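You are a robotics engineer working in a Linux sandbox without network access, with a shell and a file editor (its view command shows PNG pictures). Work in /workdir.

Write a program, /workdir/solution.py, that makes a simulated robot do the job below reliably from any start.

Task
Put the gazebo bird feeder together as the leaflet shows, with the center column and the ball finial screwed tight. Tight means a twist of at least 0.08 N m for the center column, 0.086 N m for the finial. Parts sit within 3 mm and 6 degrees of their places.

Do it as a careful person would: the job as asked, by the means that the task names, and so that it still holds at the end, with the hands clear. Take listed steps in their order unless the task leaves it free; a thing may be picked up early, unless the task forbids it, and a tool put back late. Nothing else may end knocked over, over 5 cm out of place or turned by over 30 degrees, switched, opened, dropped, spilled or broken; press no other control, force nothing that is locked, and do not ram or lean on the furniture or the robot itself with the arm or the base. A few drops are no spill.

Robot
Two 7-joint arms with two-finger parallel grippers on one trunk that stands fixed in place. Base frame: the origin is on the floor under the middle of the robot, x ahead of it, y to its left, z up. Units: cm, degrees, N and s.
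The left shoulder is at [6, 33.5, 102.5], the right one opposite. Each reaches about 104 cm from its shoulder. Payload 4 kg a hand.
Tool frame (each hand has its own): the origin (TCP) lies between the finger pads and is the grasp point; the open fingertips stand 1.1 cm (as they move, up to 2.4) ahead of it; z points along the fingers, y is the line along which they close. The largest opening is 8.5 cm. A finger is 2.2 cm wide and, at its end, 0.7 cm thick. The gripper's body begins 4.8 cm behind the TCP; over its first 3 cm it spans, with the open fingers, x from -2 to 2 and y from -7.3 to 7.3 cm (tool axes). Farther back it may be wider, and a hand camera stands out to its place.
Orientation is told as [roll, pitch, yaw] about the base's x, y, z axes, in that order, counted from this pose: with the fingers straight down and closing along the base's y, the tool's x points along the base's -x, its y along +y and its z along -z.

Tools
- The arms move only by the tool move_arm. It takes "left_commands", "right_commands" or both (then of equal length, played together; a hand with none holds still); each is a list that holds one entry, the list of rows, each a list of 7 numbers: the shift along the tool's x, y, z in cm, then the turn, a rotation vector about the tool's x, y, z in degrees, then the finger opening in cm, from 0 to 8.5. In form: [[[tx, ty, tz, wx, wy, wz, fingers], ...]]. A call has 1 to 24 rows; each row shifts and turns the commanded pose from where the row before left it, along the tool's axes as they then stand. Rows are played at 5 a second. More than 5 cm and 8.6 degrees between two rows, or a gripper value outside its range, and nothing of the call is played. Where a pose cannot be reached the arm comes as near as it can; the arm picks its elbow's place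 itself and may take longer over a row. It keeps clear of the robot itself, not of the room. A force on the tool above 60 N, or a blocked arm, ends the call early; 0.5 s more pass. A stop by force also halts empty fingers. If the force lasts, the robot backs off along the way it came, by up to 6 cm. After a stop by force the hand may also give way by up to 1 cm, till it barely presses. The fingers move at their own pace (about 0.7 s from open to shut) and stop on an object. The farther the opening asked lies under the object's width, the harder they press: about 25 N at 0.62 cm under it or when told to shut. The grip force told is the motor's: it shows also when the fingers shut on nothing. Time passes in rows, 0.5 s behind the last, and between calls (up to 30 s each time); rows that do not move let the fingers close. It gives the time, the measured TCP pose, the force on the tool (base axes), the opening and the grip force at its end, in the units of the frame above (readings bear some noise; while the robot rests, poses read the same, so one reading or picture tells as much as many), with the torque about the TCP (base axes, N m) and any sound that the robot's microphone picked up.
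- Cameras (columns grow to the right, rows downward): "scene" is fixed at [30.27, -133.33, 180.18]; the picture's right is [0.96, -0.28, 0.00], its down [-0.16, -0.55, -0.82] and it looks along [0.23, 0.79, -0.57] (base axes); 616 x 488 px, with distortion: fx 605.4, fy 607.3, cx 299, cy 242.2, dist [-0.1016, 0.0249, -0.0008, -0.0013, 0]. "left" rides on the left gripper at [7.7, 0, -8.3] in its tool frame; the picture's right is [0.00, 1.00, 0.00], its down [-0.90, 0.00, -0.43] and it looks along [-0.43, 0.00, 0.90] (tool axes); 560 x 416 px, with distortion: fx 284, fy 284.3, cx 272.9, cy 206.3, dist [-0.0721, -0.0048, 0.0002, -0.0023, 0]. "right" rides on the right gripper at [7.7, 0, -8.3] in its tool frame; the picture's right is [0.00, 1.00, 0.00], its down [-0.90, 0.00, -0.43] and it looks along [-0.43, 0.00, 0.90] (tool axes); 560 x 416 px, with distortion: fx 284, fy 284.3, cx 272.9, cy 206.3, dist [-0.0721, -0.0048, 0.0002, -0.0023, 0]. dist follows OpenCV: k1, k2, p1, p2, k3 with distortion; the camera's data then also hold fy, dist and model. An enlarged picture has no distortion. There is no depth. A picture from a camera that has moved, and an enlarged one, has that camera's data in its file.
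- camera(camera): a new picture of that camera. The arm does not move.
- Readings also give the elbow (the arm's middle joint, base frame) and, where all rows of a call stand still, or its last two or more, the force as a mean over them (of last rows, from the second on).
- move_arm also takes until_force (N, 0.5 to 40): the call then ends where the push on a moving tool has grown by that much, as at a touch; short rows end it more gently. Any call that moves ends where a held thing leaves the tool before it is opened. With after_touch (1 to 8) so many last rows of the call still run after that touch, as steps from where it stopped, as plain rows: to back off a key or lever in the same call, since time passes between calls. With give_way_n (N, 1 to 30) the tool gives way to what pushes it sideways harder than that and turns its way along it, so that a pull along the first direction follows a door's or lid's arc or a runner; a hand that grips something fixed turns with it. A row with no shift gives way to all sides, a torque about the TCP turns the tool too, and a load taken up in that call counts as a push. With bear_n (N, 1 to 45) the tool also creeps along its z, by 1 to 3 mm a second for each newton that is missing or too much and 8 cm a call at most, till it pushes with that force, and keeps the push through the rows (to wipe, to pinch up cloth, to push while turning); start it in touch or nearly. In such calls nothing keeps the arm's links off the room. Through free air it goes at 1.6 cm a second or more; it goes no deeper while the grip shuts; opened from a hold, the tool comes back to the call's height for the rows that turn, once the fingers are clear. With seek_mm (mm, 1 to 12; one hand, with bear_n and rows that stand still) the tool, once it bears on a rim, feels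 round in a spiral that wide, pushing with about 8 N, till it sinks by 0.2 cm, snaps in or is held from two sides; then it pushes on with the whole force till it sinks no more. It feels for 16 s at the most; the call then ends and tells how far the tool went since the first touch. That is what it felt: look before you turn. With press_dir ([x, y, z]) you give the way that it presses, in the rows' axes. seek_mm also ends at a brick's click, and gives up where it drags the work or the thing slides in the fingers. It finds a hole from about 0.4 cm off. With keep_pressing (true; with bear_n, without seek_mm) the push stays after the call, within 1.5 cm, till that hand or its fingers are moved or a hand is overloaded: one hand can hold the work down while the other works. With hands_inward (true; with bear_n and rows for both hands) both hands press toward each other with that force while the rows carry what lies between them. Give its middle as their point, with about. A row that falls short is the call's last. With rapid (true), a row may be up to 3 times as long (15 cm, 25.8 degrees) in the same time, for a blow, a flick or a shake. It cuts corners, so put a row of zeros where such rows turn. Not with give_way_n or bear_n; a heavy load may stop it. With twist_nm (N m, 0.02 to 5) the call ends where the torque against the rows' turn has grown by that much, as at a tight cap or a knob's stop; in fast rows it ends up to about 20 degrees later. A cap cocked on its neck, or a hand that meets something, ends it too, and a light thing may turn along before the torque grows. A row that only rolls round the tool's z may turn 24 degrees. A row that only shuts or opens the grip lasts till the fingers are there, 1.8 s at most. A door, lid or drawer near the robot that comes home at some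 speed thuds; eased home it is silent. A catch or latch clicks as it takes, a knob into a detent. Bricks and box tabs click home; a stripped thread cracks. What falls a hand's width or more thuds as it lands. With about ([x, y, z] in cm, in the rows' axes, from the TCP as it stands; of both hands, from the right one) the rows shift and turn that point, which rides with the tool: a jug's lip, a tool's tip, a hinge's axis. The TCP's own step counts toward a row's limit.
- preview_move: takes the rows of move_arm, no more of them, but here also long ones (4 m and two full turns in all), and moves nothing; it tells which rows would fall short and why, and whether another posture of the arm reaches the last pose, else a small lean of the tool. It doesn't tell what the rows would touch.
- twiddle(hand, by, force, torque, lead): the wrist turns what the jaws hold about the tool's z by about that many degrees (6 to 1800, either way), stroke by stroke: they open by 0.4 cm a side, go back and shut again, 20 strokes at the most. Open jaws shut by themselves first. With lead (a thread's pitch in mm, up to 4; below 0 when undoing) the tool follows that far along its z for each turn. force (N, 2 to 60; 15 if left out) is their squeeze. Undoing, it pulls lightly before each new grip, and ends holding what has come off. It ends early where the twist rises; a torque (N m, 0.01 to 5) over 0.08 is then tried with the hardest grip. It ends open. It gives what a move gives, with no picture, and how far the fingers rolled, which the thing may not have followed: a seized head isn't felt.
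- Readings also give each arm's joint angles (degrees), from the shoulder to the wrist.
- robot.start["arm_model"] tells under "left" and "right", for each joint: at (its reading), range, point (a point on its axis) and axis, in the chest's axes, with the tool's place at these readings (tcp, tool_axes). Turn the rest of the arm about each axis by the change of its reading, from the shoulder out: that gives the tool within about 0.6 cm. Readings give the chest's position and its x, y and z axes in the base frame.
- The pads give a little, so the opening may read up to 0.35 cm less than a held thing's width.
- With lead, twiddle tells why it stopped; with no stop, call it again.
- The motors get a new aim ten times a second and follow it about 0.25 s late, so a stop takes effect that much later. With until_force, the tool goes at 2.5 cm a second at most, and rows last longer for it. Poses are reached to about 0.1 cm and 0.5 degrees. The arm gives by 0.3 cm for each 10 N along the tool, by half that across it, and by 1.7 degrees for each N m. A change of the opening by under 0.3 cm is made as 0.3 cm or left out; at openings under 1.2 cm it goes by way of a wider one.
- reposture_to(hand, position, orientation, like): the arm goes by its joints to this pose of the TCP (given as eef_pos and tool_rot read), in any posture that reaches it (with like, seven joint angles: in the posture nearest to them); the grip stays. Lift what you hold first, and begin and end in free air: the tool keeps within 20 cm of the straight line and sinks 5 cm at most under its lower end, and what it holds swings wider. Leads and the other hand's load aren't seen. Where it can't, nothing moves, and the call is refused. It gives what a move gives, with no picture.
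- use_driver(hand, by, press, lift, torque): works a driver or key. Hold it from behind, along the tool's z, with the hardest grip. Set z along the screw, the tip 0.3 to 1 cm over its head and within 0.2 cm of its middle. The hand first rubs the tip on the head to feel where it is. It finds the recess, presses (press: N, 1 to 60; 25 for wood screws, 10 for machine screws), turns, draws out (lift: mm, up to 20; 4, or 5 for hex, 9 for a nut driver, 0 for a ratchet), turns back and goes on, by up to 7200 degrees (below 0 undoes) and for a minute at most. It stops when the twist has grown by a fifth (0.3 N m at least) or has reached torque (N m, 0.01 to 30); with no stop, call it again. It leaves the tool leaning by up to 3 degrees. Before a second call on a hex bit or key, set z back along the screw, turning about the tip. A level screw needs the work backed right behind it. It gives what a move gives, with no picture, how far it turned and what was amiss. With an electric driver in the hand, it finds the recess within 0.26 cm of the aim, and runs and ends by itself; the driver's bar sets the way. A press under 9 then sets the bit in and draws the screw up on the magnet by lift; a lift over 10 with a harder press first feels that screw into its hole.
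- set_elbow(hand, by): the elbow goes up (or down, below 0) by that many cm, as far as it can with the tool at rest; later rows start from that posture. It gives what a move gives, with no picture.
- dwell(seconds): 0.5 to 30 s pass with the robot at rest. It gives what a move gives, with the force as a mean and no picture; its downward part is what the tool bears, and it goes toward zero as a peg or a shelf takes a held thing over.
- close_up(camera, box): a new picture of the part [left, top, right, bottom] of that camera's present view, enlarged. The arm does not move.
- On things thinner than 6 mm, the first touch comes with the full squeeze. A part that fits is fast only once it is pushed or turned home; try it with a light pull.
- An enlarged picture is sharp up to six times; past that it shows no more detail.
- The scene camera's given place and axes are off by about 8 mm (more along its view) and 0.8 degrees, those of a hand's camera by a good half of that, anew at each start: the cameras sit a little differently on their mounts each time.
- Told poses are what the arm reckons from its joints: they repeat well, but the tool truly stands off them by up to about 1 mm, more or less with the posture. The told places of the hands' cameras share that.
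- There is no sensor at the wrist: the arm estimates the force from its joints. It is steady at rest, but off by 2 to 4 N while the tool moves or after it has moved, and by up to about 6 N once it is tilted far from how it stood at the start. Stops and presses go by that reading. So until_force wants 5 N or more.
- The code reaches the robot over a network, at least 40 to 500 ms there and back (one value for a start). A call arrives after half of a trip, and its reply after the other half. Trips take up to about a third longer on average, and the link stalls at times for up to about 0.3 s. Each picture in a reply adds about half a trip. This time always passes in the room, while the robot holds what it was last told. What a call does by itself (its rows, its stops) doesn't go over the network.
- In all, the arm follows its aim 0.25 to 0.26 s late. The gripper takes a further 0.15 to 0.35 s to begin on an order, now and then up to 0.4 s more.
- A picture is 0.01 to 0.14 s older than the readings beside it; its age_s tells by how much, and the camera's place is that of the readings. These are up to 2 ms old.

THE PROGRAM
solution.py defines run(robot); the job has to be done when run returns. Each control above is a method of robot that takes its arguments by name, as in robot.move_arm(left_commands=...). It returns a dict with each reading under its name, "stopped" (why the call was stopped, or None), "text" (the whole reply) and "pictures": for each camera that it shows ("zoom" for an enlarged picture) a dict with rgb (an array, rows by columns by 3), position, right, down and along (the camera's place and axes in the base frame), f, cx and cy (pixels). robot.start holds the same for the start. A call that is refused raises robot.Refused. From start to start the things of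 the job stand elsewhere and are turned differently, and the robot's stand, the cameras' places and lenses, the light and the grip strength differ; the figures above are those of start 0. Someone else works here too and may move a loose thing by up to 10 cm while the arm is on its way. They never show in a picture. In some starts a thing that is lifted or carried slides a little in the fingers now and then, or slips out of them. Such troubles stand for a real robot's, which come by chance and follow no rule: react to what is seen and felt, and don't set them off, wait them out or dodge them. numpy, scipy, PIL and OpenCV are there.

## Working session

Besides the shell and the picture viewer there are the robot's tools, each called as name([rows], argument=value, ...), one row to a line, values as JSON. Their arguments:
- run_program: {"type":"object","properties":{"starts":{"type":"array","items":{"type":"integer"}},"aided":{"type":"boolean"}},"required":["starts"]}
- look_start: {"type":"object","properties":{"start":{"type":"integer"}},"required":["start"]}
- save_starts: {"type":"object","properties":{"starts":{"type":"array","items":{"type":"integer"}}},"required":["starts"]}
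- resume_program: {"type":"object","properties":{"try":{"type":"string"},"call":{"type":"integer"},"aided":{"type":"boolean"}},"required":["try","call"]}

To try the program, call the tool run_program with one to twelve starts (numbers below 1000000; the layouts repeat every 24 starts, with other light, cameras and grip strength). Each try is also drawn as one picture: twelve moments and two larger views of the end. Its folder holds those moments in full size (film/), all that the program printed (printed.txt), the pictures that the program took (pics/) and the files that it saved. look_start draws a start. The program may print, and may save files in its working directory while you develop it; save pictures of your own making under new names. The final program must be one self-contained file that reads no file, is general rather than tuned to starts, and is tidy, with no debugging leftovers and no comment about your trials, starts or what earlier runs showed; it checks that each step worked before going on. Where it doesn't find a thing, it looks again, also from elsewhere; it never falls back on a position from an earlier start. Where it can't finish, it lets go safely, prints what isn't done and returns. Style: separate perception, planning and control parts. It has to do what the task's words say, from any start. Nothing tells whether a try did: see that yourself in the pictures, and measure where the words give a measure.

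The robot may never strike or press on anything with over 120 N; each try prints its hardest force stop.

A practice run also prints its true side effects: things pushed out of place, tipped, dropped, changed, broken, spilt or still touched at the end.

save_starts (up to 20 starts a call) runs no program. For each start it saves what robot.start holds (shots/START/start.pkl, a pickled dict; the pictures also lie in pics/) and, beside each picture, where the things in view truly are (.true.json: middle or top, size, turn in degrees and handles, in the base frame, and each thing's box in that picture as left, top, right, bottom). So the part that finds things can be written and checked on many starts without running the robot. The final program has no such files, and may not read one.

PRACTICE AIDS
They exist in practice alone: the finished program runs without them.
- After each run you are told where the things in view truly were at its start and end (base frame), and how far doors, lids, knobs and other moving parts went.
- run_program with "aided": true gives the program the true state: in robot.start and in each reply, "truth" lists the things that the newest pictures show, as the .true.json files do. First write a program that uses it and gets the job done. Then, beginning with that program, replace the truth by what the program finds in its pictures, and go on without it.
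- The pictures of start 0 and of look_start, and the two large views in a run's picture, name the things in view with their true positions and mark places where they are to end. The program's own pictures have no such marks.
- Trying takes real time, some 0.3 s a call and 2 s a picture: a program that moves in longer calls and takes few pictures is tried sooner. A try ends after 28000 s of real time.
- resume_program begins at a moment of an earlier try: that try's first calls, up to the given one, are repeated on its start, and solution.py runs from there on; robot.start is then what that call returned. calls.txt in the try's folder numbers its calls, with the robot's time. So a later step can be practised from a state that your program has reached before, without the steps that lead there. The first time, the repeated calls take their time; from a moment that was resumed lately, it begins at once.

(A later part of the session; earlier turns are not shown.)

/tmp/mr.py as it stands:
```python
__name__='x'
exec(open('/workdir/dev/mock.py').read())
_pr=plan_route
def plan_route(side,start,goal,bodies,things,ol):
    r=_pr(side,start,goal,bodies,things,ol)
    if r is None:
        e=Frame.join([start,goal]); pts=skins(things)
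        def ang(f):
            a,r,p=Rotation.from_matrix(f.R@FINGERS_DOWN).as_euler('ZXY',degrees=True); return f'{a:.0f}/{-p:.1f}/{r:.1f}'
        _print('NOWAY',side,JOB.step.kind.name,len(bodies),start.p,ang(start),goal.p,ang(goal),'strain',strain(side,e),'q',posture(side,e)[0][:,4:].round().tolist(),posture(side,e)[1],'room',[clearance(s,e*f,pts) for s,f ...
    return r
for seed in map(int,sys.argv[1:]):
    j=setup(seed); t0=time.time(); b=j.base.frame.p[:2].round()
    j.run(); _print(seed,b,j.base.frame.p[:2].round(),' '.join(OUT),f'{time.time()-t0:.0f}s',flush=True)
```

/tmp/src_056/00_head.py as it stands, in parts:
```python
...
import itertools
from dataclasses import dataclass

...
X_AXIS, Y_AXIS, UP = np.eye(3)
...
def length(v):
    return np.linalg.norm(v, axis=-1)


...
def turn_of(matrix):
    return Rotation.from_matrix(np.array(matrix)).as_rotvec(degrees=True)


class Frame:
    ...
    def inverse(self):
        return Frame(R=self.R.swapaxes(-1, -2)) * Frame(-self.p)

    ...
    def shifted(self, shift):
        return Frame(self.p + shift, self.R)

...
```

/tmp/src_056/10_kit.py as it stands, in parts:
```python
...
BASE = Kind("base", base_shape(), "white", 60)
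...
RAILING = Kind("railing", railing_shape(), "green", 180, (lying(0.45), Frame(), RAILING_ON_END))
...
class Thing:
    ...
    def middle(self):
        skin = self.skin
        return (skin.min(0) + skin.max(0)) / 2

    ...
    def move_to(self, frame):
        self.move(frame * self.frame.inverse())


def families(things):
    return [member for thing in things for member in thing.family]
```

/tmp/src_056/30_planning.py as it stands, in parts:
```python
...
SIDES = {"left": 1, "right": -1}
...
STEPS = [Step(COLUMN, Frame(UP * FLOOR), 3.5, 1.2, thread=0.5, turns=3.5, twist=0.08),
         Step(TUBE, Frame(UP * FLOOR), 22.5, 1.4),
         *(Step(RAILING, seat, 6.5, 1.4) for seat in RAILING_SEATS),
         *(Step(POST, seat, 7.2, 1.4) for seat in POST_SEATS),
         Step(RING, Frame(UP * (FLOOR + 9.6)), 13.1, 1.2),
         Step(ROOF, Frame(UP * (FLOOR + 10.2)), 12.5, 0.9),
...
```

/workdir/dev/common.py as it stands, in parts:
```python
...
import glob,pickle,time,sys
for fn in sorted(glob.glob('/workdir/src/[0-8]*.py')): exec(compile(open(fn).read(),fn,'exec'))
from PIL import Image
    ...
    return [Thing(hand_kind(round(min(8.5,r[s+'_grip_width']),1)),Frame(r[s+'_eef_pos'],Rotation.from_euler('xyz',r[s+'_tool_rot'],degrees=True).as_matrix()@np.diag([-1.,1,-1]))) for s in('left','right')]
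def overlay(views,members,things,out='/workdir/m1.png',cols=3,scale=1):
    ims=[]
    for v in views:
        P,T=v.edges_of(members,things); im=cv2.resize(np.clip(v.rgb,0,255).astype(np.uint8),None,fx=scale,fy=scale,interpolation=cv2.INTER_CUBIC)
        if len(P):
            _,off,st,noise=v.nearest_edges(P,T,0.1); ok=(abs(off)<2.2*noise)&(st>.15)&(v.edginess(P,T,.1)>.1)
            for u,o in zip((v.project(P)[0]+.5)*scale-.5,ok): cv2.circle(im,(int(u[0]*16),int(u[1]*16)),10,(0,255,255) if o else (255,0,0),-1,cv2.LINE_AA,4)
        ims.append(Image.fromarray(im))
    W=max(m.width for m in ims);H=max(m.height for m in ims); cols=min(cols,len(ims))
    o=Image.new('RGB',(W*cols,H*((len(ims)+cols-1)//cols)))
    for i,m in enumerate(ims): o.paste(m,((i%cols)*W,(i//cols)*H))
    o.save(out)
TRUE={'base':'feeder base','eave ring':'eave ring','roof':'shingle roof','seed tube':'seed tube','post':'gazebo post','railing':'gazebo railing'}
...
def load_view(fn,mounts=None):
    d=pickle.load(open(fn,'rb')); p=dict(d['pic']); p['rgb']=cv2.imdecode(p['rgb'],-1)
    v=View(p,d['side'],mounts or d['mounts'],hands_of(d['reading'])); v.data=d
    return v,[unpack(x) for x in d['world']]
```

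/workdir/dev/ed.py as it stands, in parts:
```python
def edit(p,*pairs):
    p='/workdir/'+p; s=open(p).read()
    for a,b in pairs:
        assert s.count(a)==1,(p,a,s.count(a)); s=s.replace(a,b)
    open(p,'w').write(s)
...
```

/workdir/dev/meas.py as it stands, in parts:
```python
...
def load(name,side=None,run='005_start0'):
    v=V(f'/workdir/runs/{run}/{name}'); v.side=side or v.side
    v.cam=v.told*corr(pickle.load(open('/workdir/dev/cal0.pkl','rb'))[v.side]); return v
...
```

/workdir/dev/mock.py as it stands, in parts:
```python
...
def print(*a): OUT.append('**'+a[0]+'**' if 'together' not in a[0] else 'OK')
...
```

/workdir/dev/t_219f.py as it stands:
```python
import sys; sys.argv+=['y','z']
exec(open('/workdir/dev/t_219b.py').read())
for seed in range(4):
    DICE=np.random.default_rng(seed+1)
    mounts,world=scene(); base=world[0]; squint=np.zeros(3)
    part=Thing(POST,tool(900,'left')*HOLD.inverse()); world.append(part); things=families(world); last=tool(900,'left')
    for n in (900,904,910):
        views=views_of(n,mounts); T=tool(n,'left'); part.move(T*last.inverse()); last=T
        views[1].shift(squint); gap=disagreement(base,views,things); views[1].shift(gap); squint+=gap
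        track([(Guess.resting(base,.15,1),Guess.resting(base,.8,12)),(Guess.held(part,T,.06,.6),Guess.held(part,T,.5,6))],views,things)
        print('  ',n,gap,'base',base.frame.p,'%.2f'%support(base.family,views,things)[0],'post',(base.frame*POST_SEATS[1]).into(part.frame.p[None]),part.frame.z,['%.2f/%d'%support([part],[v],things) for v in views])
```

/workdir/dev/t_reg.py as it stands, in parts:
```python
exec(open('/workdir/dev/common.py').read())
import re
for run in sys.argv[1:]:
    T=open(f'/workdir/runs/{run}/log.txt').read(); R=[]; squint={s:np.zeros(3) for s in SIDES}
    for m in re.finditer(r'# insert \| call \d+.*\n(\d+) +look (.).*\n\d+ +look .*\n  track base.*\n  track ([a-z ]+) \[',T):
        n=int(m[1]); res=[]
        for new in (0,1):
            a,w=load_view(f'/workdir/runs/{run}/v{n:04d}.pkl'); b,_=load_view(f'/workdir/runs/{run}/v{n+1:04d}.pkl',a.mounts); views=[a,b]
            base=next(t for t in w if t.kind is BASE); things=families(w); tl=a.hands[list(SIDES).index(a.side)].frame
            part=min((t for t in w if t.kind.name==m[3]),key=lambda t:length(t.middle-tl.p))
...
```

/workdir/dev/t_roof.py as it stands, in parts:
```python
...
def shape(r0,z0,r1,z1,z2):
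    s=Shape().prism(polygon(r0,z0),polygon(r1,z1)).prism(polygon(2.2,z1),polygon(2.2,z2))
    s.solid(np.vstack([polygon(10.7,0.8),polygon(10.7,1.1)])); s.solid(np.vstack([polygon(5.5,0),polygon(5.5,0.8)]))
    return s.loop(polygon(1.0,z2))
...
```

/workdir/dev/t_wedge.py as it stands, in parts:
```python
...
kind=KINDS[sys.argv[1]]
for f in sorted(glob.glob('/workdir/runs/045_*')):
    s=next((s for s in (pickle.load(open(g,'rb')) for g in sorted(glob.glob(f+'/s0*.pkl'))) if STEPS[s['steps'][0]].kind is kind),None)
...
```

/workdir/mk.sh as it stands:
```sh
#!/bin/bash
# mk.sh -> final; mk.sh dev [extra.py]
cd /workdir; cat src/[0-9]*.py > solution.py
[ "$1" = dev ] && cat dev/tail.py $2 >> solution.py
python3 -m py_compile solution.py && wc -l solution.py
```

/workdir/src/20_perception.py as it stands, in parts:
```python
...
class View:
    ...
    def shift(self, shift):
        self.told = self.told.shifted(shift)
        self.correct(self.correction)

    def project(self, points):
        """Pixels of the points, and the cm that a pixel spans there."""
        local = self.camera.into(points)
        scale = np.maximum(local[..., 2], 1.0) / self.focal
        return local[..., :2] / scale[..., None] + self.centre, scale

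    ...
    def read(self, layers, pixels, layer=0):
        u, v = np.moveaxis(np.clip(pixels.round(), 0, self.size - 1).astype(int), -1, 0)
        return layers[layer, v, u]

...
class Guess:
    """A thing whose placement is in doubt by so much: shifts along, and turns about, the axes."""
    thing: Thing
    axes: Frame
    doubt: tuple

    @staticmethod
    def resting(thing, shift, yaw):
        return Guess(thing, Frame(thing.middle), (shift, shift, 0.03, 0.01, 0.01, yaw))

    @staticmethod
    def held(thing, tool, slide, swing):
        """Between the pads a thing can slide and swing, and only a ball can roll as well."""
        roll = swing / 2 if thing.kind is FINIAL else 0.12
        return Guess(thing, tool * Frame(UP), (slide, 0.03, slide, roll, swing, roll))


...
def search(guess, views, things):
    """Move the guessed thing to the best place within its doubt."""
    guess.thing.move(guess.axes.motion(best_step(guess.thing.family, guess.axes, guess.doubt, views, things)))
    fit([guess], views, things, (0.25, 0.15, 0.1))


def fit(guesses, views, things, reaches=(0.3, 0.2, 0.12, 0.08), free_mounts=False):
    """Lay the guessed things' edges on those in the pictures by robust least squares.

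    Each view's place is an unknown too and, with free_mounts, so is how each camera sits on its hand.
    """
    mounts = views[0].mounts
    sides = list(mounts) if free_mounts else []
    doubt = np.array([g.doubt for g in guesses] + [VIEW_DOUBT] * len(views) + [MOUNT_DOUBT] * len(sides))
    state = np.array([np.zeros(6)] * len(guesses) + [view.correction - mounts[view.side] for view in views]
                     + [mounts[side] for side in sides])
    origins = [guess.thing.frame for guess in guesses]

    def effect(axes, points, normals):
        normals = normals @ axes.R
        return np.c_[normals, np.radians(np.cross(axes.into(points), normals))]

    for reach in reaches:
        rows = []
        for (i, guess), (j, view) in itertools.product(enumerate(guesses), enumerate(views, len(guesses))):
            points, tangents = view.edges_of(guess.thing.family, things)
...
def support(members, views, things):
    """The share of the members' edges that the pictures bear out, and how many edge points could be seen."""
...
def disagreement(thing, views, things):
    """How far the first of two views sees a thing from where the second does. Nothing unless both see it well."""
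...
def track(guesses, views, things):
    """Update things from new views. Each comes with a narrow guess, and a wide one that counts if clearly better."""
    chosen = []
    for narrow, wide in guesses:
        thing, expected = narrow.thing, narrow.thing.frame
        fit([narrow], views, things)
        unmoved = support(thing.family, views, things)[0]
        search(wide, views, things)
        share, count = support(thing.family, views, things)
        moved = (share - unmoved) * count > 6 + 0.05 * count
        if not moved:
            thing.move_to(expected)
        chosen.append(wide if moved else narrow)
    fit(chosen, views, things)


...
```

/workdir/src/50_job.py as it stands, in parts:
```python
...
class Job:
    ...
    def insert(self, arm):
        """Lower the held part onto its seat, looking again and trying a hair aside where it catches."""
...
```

```bash
cd /workdir; grep -A6 '^# insert | call 360' runs/056_start207/log.txt | cut -c1-170; cat > /tmp/t1.py <<'E'
exec(open('/workdir/dev/common.py').read())
run,n='056_start207',361
for new in (0,0,0,1,1,1):
    a,w=load_view(f'/workdir/runs/{run}/v{n:04d}.pkl'); b,_=load_view(f'/workdir/runs/{run}/v{n+1:04d}.pkl',a.mounts); views=[a,b]
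    base=next(t for t in w if t.kind is BASE); things=families(w); tl=a.hands[list(SIDES).index(a.side)].frame
    part=min((t for t in w if t.kind is RAILING),key=lambda t:length(t.middle-tl.p)); p0=part.frame.p; g=0
    if new: g=disagreement(base,views,things); b.shift(g)
    track([(Guess.resting(base,.15,1),Guess.resting(base,.8,12)),(Guess.held(part,tl,.06,.6),Guess.held(part,tl,.5,6))],views,things)
    print(new,g,part.frame.p-p0,part.frame.p-base.frame.p,['%.2f/%d'%support([part],[v],things) for v in views])
E
python3 /tmp/t1.py
```

```text
# insert | call 360 real 933
361    look r 238.2
362    look l 802.4
  track base [61.73  3.49 74.  ] yaw 19.5 lean [-0.  0.] moved [0.12 0.01 0.  ] [-0.  -0.  -0.2] sup ['0.93/468', '0.91/777'] 
  track railing [55.39  4.66 81.8 ] yaw 79.6 lean [-0.1 -0.6] moved [-0.05 -0.    0.03] [0.1 0.  0. ] sup ['0.95/42', '0.83/75'] 
363    r 2r [55.3   2.32 86.64] -100/-46.9/0.0 F [-1. -3.  1.] Tz -0.05 g 0.86 34 q [ 10  44  -9 101 -74  37 -54] t 798.5  
364    r 8r [55.21  2.38 82.72] -101/-46.8/0.0 F [ 0. -5.  1.] Tz 0.05 g 0.86 33 q [  9  48 -11 102 -80  34 -45] t 800.8  
0 0 [-0.05 -0.    0.03] [-6.34  1.17  7.8 ] ['0.95/42', '0.83/75']
0 0 [-0.05 -0.    0.03] [-6.34  1.17  7.8 ] ['0.95/42', '0.83/75']
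0 0 [-0.05 -0.    0.03] [-6.34  1.17  7.81] ['0.95/42', '0.83/75']
1 [-0.05 -0.12  0.03] [-0.02  0.13  0.01] [-6.28  1.39  7.78] ['0.95/42', '0.52/75']
1 [-0.05 -0.12  0.  ] [-0.02  0.13  0.  ] [-6.28  1.39  7.78] ['0.95/42', '0.53/75']
1 [-0.05 -0.12 -0.02] [-0.02  0.15 -0.  ] [-6.28  1.41  7.77] ['0.95/42', '0.43/75']
```

```bash
cd /workdir; cat > /tmp/t1.py <<'E'
exec(open('/workdir/dev/common.py').read())
run,n='056_start207',361
for new in (0,1):
    a,w=load_view(f'/workdir/runs/{run}/v{n:04d}.pkl'); b,_=load_view(f'/workdir/runs/{run}/v{n+1:04d}.pkl',a.mounts); views=[a,b]
    base=next(t for t in w if t.kind is BASE); things=families(w); tl=a.hands[list(SIDES).index(a.side)].frame
    part=min((t for t in w if t.kind is RAILING),key=lambda t:length(t.middle-tl.p)); f0=part.frame; g=0
    if new: g=disagreement(base,views,things); b.shift(g)
    def show(s): print(new,s,part.frame.p-f0.p,turn_of(part.frame.R@f0.R.T).round(1),['%.2f/%d'%support([part],[v],things) for v in views],[(v.correction-v.mounts[v.side]).round(2) for v in views])
    show('start')
    fit([Guess.held(part,tl,.06,.6)],views,things); show('narrow')
    search(Guess.held(part,tl,.5,6),views,things); show('wide')
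    part.move_to(f0)
    track([(Guess.resting(base,.15,1),Guess.resting(base,.8,12)),(Guess.held(part,tl,.06,.6),Guess.held(part,tl,.5,6))],views,things); show('track')
    overlay(views,[part],things,out=f'/tmp/a{new}.png',scale=2)
a,b=Image.open('/tmp/a0.png'),Image.open('/tmp/a1.png'); print(a.size)
u=views[1].project(part.middle[None])[0][0]*2+(a.width/2,0); bx=(int(u[0]-130),int(u[1]-130),int(u[0]+130),int(u[1]+130))
o=Image.new('RGB',(1040,520)); o.paste(a.crop(bx).resize((520,520),Image.LANCZOS),(0,0)); o.paste(b.crop(bx).resize((520,520),Image.LANCZOS),(520,0)); o.save('/workdir/m1.png')
E
python3 /tmp/t1.py
```

```text
0 start [0. 0. 0.] [0. 0. 0.] ['0.79/43', '0.88/75'] [array([0., 0., 0., 0., 0., 0.]), array([0., 0., 0., 0., 0., 0.])]
0 narrow [-0.04 -0.02  0.01] [-0.  0.  0.] ['0.95/43', '0.85/75'] [array([-0.05,  0.  , -0.  , -0.  , -0.01,  0.  ]), array([ 0.01, -0.01, -0.  ,  0.01,  0.01,  0.  ])]
0 wide [-0.07 -0.15  0.09] [-1.2  0.2  0.1] ['0.93/41', '0.94/72'] [array([-0.05,  0.  ,  0.  , -0.  , -0.01, -0.  ]), array([-0.01, -0.01, -0.01,  0.01, -0.02, -0.  ])]
0 track [-0.05 -0.    0.03] [0.1 0.  0. ] ['0.95/42', '0.83/75'] [array([-0.05,  0.02,  0.05, -0.01,  0.01,  0.04]), array([-0.01,  0.02,  0.05,  0.  ,  0.01,  0.03])]
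1 start [0. 0. 0.] [0. 0. 0.] ['0.77/43', '0.57/75'] [array([ 0.  , -0.  ,  0.  , -0.  ,  0.01,  0.04]), array([-0.  , -0.02,  0.01,  0.02,  0.02,  0.03])]
1 narrow [-0.05 -0.05  0.02] [-0.  0.  0.] ['0.95/43', '0.82/73'] [array([-0.05,  0.01, -0.  , -0.  , -0.01,  0.  ]), array([ 0.04, -0.02,  0.01,  0.02,  0.03,  0.  ])]
1 wide [-0.11 -0.24  0.14] [-1.2  0.3  0. ] ['0.93/41', '0.97/69'] [array([-0.03, -0.  , -0.  ,  0.  , -0.01,  0.  ]), array([-0.  , -0.  , -0.  ,  0.01, -0.01, -0.  ])]
1 track [-0.01  0.15  0.  ] [ 0.2  0.  -0. ] ['0.93/42', '0.43/75'] [array([-0.04, -0.01, -0.03, -0.01,  0.01,  0.06]), array([-0.  ,  0.01,  0.03,  0.01,  0.03,  0.03])]
(2240, 828)
```

View /workdir/m1.png

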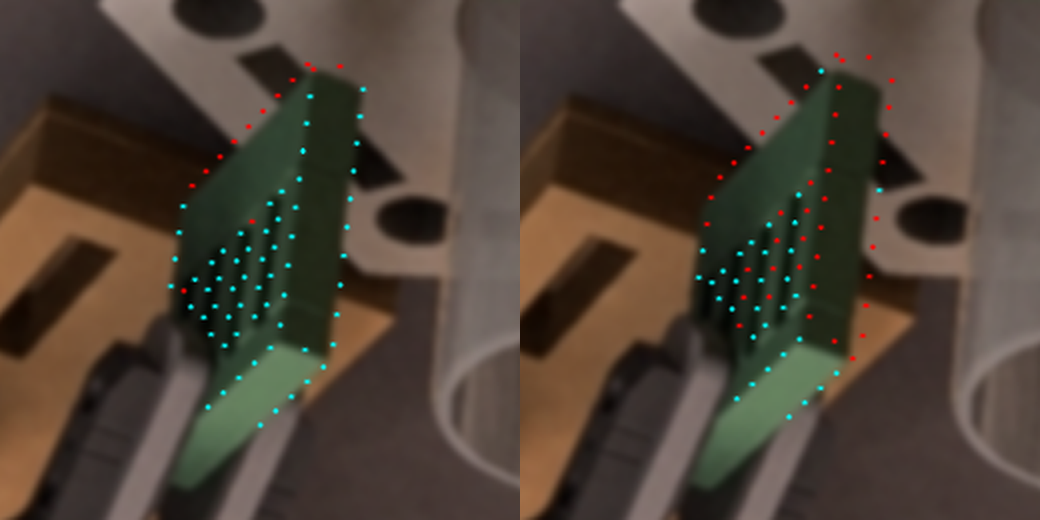

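```bash
cd /workdir; cat > /tmp/e2.py <<'E'
import sys; sys.path.insert(0,'/workdir/dev')
from ed import edit
edit('src/20_perception.py',
('''    """A thing whose placement is in doubt by so much: shifts along, and turns about, the axes."""
    thing: Thing
    axes: Frame
    doubt: tuple
''','''    """A thing whose placement is in doubt by so much: shifts along, and turns about, the axes.

    The doubt is centred on where the thing stands, unless it is expected elsewhere.
    """
    thing: Thing
    axes: Frame
    doubt: tuple
    expected: Frame = None
'''),
('''    state = np.array([np.zeros(6)] * len(guesses) + [view.correction - mounts[view.side] for view in views]
                     + [mounts[side] for side in sides])
    origins = [guess.thing.frame for guess in guesses]
''','''    origins = [g.thing.frame if g.expected is None else g.expected for g in guesses]
    starts = [g.axes.inverse() * g.thing.frame * origin.inverse() * g.axes for g, origin in zip(guesses, origins)]
    state = np.array([np.r_[start.p, turn_of(start.R)] for start in starts]
                     + [view.correction - mounts[view.side] for view in views] + [mounts[side] for side in sides])
'''),
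('''        unmoved = support(thing.family, views, things)[0]
        search(wide, views, things)
        share, count = support(thing.family, views, things)
        moved = (share - unmoved) * count > 6 + 0.05 * count
        if not moved:
            thing.move_to(expected)
        chosen.append(wide if moved else narrow)
    fit(chosen, views, things)
''','''        nearby, unmoved = thing.frame, support(thing.family, views, things)[0]
        search(wide, views, things)
        share, count = support(thing.family, views, things)
        gain = (share - unmoved) * count
        if gain < 3:
            thing.move_to(nearby)
        chosen.append(wide if gain > 6 + 0.05 * count else replace(narrow, expected=expected))
    fit(chosen, views, things, (0.15, 0.15, 0.12, 0.08))
'''))
edit('src/00_head.py',('import dataclass','import dataclass, replace'))
E
python3 /tmp/e2.py; for d in $(grep -l 'track railing.*ERR' runs/0[345]*/log.txt); do echo -n "$(dirname $d | cut -c6-):$(ls $(dirname $d)/v*.pkl 2>/dev/null | wc -l) "; done; echo; grep -m3 'track railing.*ERR' runs/045_start36/log.txt runs/035_*/log.txt 2>/dev/null | head -3 | cut -c1-250
```

```text
030_start101:182 030_start103:33 030_start104:155 030_start105:146 030_start106:141 030_start107:145 030_start97:145 030_start99:152 035_start103:153 035_start120:173 035_start122:143 035_start124:147 035_start126:147 035_start127:151 035_start129:148 035_start130:142 045_start36:145 045_start37:145 045_start38:152 045_start39:155 045_start40:181 045_start42:172 045_start43:145 046_start41:141 048_start39:58 050_start20:152 050_start22:189 050_start23:157 
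runs/045_start36/log.txt:  track railing [67.15  5.56 81.64] yaw 128.3 lean [-0.3  0.2] moved [0.04 0.01 0.  ] [-0.1 -0.1  0. ] sup ['1.00/12', '0.90/67'] ERR [ 0.04  0.07 -0.06] yaw 0.3 truetilt 0
runs/045_start36/log.txt:  track railing [67.13  5.56 77.28] yaw 128.3 lean [-0.3  0.3] moved [ 0.03 -0.02  0.02] [-0.1 -0.1  0. ] sup ['1.00/12', '0.84/56'] ERR [ 0.02  0.07 -0.02] yaw 0.3 truetilt 0
runs/045_start36/log.txt:  track railing [67.16  5.62 75.27] yaw 127.8 lean [ 0.1 -0. ] moved [-0.02  0.    0.06] [ 0.   0.1 -0.3] sup ['1.00/46', '0.96/48'] ERR [0.06 0.12 0.07] yaw -0.2 truetilt 0
```

```bash
cd /workdir; sed -i "s#glob.glob('/workdir/src/\[0-8\]\*.py')#glob.glob(os.environ.get('SRC','/workdir/src')+'/[0-8]*.py')#" dev/common.py; cat > dev/t_reg2.py <<'E'
exec(open('/workdir/dev/common.py').read())
import re
R=[]
for run in sorted(glob.glob('/workdir/runs/035_*')+glob.glob('/workdir/runs/045_*')):
    T=open(f'{run}/log.txt').read(); squint={s:np.zeros(3) for s in SIDES}
    for m in re.finditer(r'# insert \| call \d+.*\n(\d+) +look (.).*\n\d+ +look .*\n  track base.*\n  track ([a-z ]+) \[',T):
        n=int(m[1])
        if m[3] not in TRUE or not os.path.exists(f'{run}/v{n:04d}.pkl'): continue
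        a,w=load_view(f'{run}/v{n:04d}.pkl'); b,_=load_view(f'{run}/v{n+1:04d}.pkl',a.mounts); views=[a,b]
        base=next(t for t in w if t.kind is BASE); things=families(w); tl=a.hands[list(SIDES).index(a.side)].frame
        part=min((t for t in w if t.kind.name==m[3]),key=lambda t:length(t.middle-tl.p))
        if 'disagreement' in globals() and not os.environ.get('NOSHIFT'): b.shift(squint[b.side]); g=disagreement(base,views,things); b.shift(g); squint[b.side]+=g
        track([(Guess.resting(base,.15,1),Guess.resting(base,.8,12)),(Guess.held(part,tl,.06,.6),Guess.held(part,tl,.5,6))],views,things)
        truth=(a.data['truth'] or [])+(b.data['truth'] or []); E=[]
        for t in (part,base):
            c=[x for x in truth if x['name']==TRUE[t.kind.name]]; mid=t.frame.p+t.frame.z*t.kind.shape.corners[:,2].max()/2
            if c: E.append(mid-min(c,key=lambda x:length(np.array(x['centre'])-mid))['centre'])
        if len(E)==2: R.append((run[14:],n,m[3],E[0]-E[1],[support([part],[v],things)[0] for v in views]))
pickle.dump(R,open(sys.argv[1],'wb'))
E
cat > dev/t_reg3.py <<'E'
import pickle,sys,numpy as np
for f in sys.argv[1:]:
    R=pickle.load(open(f,'rb')); print(f)
    for k in ('seed tube','railing','post','eave ring','roof'):
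        E=np.array([r[3] for r in R if r[2]==k]); S=np.array([r[4] for r in R if r[2]==k]); h=np.hypot(E[:,0],E[:,1])
        print('  %-10s n=%d xy rms %.3f max %.2f >.17: %d | z rms %.3f | sup %.3f %.3f min %.2f'%(k,len(E),np.sqrt((h**2).mean()),h.max(),(h>.17).sum(),np.sqrt((E[:,2]**2).mean()),*S.mean(0),S[:,1].min()))
E
(SRC=/tmp/src_056 python3 dev/t_reg2.py /tmp/r_old.pkl 2>&1 | tail -3) & python3 dev/t_reg2.py /tmp/r_new.pkl 2>&1 | tail -3; wait; python3 dev/t_reg3.py /tmp/r_old.pkl /tmp/r_new.pkl
```

```text
/tmp/r_old.pkl
  seed tube  n=15 xy rms 0.104 max 0.29 >.17: 1 | z rms 0.107 | sup 0.960 0.878 min 0.73
  railing    n=89 xy rms 0.077 max 0.20 >.17: 2 | z rms 0.102 | sup 0.961 0.856 min 0.69
  post       n=80 xy rms 0.064 max 0.15 >.17: 0 | z rms 0.090 | sup 0.881 0.872 min 0.63
  eave ring  n=15 xy rms 0.076 max 0.11 >.17: 0 | z rms 0.038 | sup 0.951 0.964 min 0.93
  roof       n=15 xy rms 0.183 max 0.27 >.17: 8 | z rms 0.069 | sup 0.967 0.874 min 0.76
/tmp/r_new.pkl
  seed tube  n=15 xy rms 0.113 max 0.28 >.17: 2 | z rms 0.108 | sup 0.952 0.879 min 0.74
  railing    n=89 xy rms 0.073 max 0.20 >.17: 1 | z rms 0.103 | sup 0.958 0.857 min 0.67
  post       n=80 xy rms 0.064 max 0.13 >.17: 0 | z rms 0.088 | sup 0.882 0.872 min 0.63
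  eave ring  n=15 xy rms 0.072 max 0.12 >.17: 0 | z rms 0.037 | sup 0.974 0.964 min 0.92
  roof       n=15 xy rms 0.133 max 0.24 >.17: 4 | z rms 0.069 | sup 0.970 0.883 min 0.80
```

```bash
cd /workdir; cat > dev/t_reg4.py <<'E'
exec(open('/workdir/dev/common.py').read())
import re
R=[]
for run in ['054_start176','056_start207','056_start208','056_start210','053_start166']:
    run='/workdir/runs/'+run; T=open(f'{run}/log.txt').read(); squint={s:np.zeros(3) for s in SIDES}
    for m in re.finditer(r'# inspect \| call \d+.*\n(?:\d+ +[lr] .*\n)?(\d+) +look (.).*\n\d+ +look .*\n  track base.*\n(?:  track.*\n)?  INSPECT ([a-z ]+) \[',T):
        n=int(m[1]); a,w=load_view(f'{run}/v{n:04d}.pkl'); b,_=load_view(f'{run}/v{n+1:04d}.pkl',a.mounts); views=[a,b]
        base=next(t for t in w if t.kind is BASE); things=families(w)
        part=min((t for t in w if t.kind.name==m[3]),key=lambda t:length(t.middle-base.middle))
        step=min((s for s in STEPS if s.kind is part.kind),key=lambda s:length((base.frame*s.seat).p-part.frame.p)); height=part.frame.p[2]-(base.frame*step.seat).p[2]
        if 'disagreement' in globals(): b.shift(squint[b.side]); g=disagreement(base,views,things); b.shift(g); squint[b.side]+=g
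        track([(Guess.resting(base,.15,1),Guess.resting(base,.8,12))],views,things); sb=[support(base.family,[v],things)[0] for v in views]
        seat=base.frame*step.seat; part.move_to(seat.shifted(UP*height)); up=Guess(part,part.frame,(0.06,0.06,0.3,0.4,0.4,1))
        if step.thread: search(up,views,things)
        else: track([(up,Guess(part,part.frame,(0.2,0.2,0.6,3,3,3)))],views,things)
        o=seat.inverse()*part.frame; R.append((run[-3:],n,m[3],np.array(o.p),sb,support([part],views,things)[0]))
pickle.dump(R,open(sys.argv[1],'wb'))
E
(SRC=/tmp/src_056 python3 dev/t_reg4.py /tmp/i_old.pkl 2>&1 | tail -3) & python3 dev/t_reg4.py /tmp/i_new.pkl 2>&1 | tail -3; wait; python3 - <<'E'
import pickle,numpy as np
np.set_printoptions(precision=2,suppress=True,linewidth=200)
A,B=[pickle.load(open(f'/tmp/i_{x}.pkl','rb')) for x in('old','new')]
for k in ('center column','seed tube','railing','post','eave ring','roof','finial'):
    for R in (A,B):
        P=np.array([r[3] for r in R if r[2]==k]); print('%-14s'%k,len(P),'xy rms %.3f max %.2f z mean %.3f sd %.3f max %.2f'%(np.sqrt((P[:,:2]**2).sum(1).mean()),np.hypot(*P[:,:2].T).max(),P[:,2].mean(),P[:,2].std(),abs(P[:,2]).max()),np.mean([[*r[4],r[5]] for r in R if r[2]==k],0))
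for k in ('center column','finial'):
  for run in ('176','207','208','210','166'):
    print(k[:6],run,np.array([r[3][2] for r in A if r[2]==k and r[0]==run]),np.array([r[3][2] for r in B if r[2]==k and r[0]==run]))
E
```

```text
center column  25 xy rms 0.045 max 0.09 z mean 0.167 sd 0.180 max 0.55 [0.96 0.95 0.86]
center column  25 xy rms 0.045 max 0.09 z mean 0.167 sd 0.173 max 0.54 [0.95 0.95 0.86]
seed tube      5 xy rms 0.055 max 0.08 z mean 0.067 sd 0.039 max 0.12 [0.99 0.93 0.84]
seed tube      5 xy rms 0.058 max 0.08 z mean 0.058 sd 0.020 max 0.09 [0.99 0.93 0.84]
railing        30 xy rms 0.054 max 0.11 z mean -0.001 sd 0.071 max 0.15 [0.91 0.9  0.91]
railing        30 xy rms 0.043 max 0.07 z mean -0.018 sd 0.031 max 0.09 [0.91 0.9  0.91]
post           30 xy rms 0.046 max 0.09 z mean 0.078 sd 0.054 max 0.25 [0.88 0.88 0.86]
post           30 xy rms 0.033 max 0.06 z mean 0.059 sd 0.035 max 0.14 [0.88 0.87 0.86]
eave ring      5 xy rms 0.048 max 0.06 z mean 0.008 sd 0.017 max 0.04 [0.85 0.86 0.98]
eave ring      5 xy rms 0.047 max 0.06 z mean 0.017 sd 0.032 max 0.08 [0.84 0.86 0.98]
roof           5 xy rms 0.076 max 0.11 z mean 0.021 sd 0.028 max 0.07 [0.84 0.86 0.94]
roof           5 xy rms 0.091 max 0.13 z mean 0.016 sd 0.028 max 0.07 [0.89 0.85 0.94]
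finial         34 xy rms 0.062 max 0.10 z mean 0.238 sd 0.205 max 0.64 [0.97 0.81 0.79]
finial         34 xy rms 0.055 max 0.09 z mean 0.226 sd 0.204 max 0.66 [0.97 0.81 0.78]
center 176 [0.5  0.17 0.05 0.04 0.02] [0.54 0.23 0.07 0.08 0.08]
center 207 [0.4  0.1  0.02 0.01 0.02] [0.41 0.13 0.   0.03 0.03]
center 208 [0.55 0.29 0.12 0.14 0.14] [0.49 0.21 0.06 0.05 0.05]
center 210 [0.51 0.24 0.08 0.1  0.06] [0.49 0.22 0.06 0.05 0.01]
center 166 [ 0.5   0.14 -0.08 -0.02  0.1 ] [0.49 0.22 0.05 0.05 0.03]
finial 176 [0.64 0.44 0.23 0.14 0.05 0.05 0.01] [0.66 0.46 0.26 0.17 0.08 0.09 0.03]
finial 207 [0.64 0.44 0.23 0.15 0.05 0.07 0.13] [ 0.55  0.38  0.17  0.07 -0.02  0.01  0.06]
finial 208 [0.63 0.45 0.28 0.1  0.13 0.11 0.12] [0.58 0.39 0.22 0.04 0.08 0.07 0.07]
finial 210 [0.63 0.45 0.27 0.1  0.12 0.1 ] [0.62 0.44 0.26 0.09 0.1  0.1 ]
finial 166 [0.58 0.35 0.21 0.11 0.01 0.03 0.04] [0.62 0.42 0.24 0.16 0.06 0.07 0.06]
```

```bash
cd /workdir; python3 dev/t_219f.py | cut -c1-150 | head -6; python3 /tmp/t1.py | grep track | cut -c1-110; head -20 dev/mr.py | cut -c1-200; grep -n 'track\|observe' dev/mock.py | head; ./mk.sh dev; awk 'length>120' src/*.py | wc -l; rm -rf /tmp/src_058; cp -r src /tmp/src_058; df -h /workdir | tail -1
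```

```text
   900 [ 0.47 -0.27 -0.02] base [61.78 -0.21 74.02] 0.85 post [[ 0.09 -0.06  7.27]] [-0.  0.  1.] ['0.81/62', '0.56/66']
   904 [-0.02 -0.03 -0.01] base [61.76 -0.19 74.01] 0.87 post [[0.04 0.02 2.11]] [0.01 0.01 1.  ] ['0.88/56', '0.66/67']
   910 [-0.01 -0.01 -0.  ] base [61.76 -0.2  74.02] 0.86 post [[ 0.11 -0.12  2.16]] [-0. -0.  1.] ['0.75/57', '0.71/65']
   900 [ 0.47 -0.27 -0.01] base [61.78 -0.23 74.01] 0.85 post [[ 0.11 -0.13  7.38]] [0.   0.01 1.  ] ['0.81/62', '0.65/66']
   904 [-0.02 -0.03 -0.02] base [61.76 -0.18 74.02] 0.87 post [[0.04 0.01 2.13]] [0.01 0.01 1.  ] ['0.88/56', '0.63/67']
   910 [-0.01 -0.01 -0.02] base [61.76 -0.2  74.02] 0.87 post [[ 0.12 -0.15  2.17]] [-0.   -0.01  1.  ] ['0.77/57', '0.74/65']
0 track [-0.05 -0.    0.03] [0.1 0.  0. ] ['0.95/42', '0.83/75'] [array([-0.05,  0.02,  0.05, -0.01,  0.01,  0
1 track [-0.06 -0.04  0.03] [0. 0. 0.] ['0.95/42', '0.82/73'] [array([-0.04,  0.01,  0.01, -0.01,  0.01,  0.04
__name__='x'
exec(open('/workdir/dev/mock.py').read())
ST={}; _peril=peril; _Trip=Trip
def _pr(*a):
    t=_Trip(*a); r=t.plan(); t.strict or OUT.append('(LOOSE)'); return r if r is None else Frame.join(list(r))
class Trip:
    def __init__(s,*a): s.a=a
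    def plan(s): return plan_route(*s.a)
def plan_route(side,start,goal,hand,load,things,ol):
    t0=time.time(); r=_pr(side,start,goal,hand,load,things,ol)
    if r is None:
        e=Frame.join([start,goal]); pts=skins(things); fr=lambda f:(np.array(f.p),np.array(f.R))
        pickle.dump((side,fr(start),fr(goal),JOB.arms[side].opening,load and (load.kind.name,*fr(load.frame)),[(t.kind.name,*fr(t.frame)) for t in things],ol),open('/workdir/dev/noway_%d.pkl'%(time.ti
        def ang(f):
            a,r,p=Rotation.from_matrix(f.R@FINGERS_DOWN).as_euler('ZXY',degrees=True); return f'{a:.0f}/{-p:.1f}/{r:.1f}'
        _print('NOWAY',side,JOB.step.kind.name,bool(load),start.p,ang(start),goal.p,ang(goal),'strain',strain(side,e),'q',posture(side,e)[0][:,4:].round().tolist(),posture(side,e)[1],'room',clearance(
    elif load:
        c=Frame.join([start,r]); w=Frame.join([between(a,b,int(effort(a,b))+1) for a,b in zip(c,c[1:])])*(start.inverse()*load.frame)
        ST.setdefault(load.kind.name+('' if goal.p[2]>90 or load.kind is not FINIAL else ' aside'),[]).append((len(w),_peril(load.kind.shape,w).mean(),_peril(load.kind.shape,w).sum(),headroom(load.kin
    return r
32:track=search=fit=lambda *a,**k:None
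2319 solution.py
0
/dev/vda        252G  9.4G   72G  12% /
```

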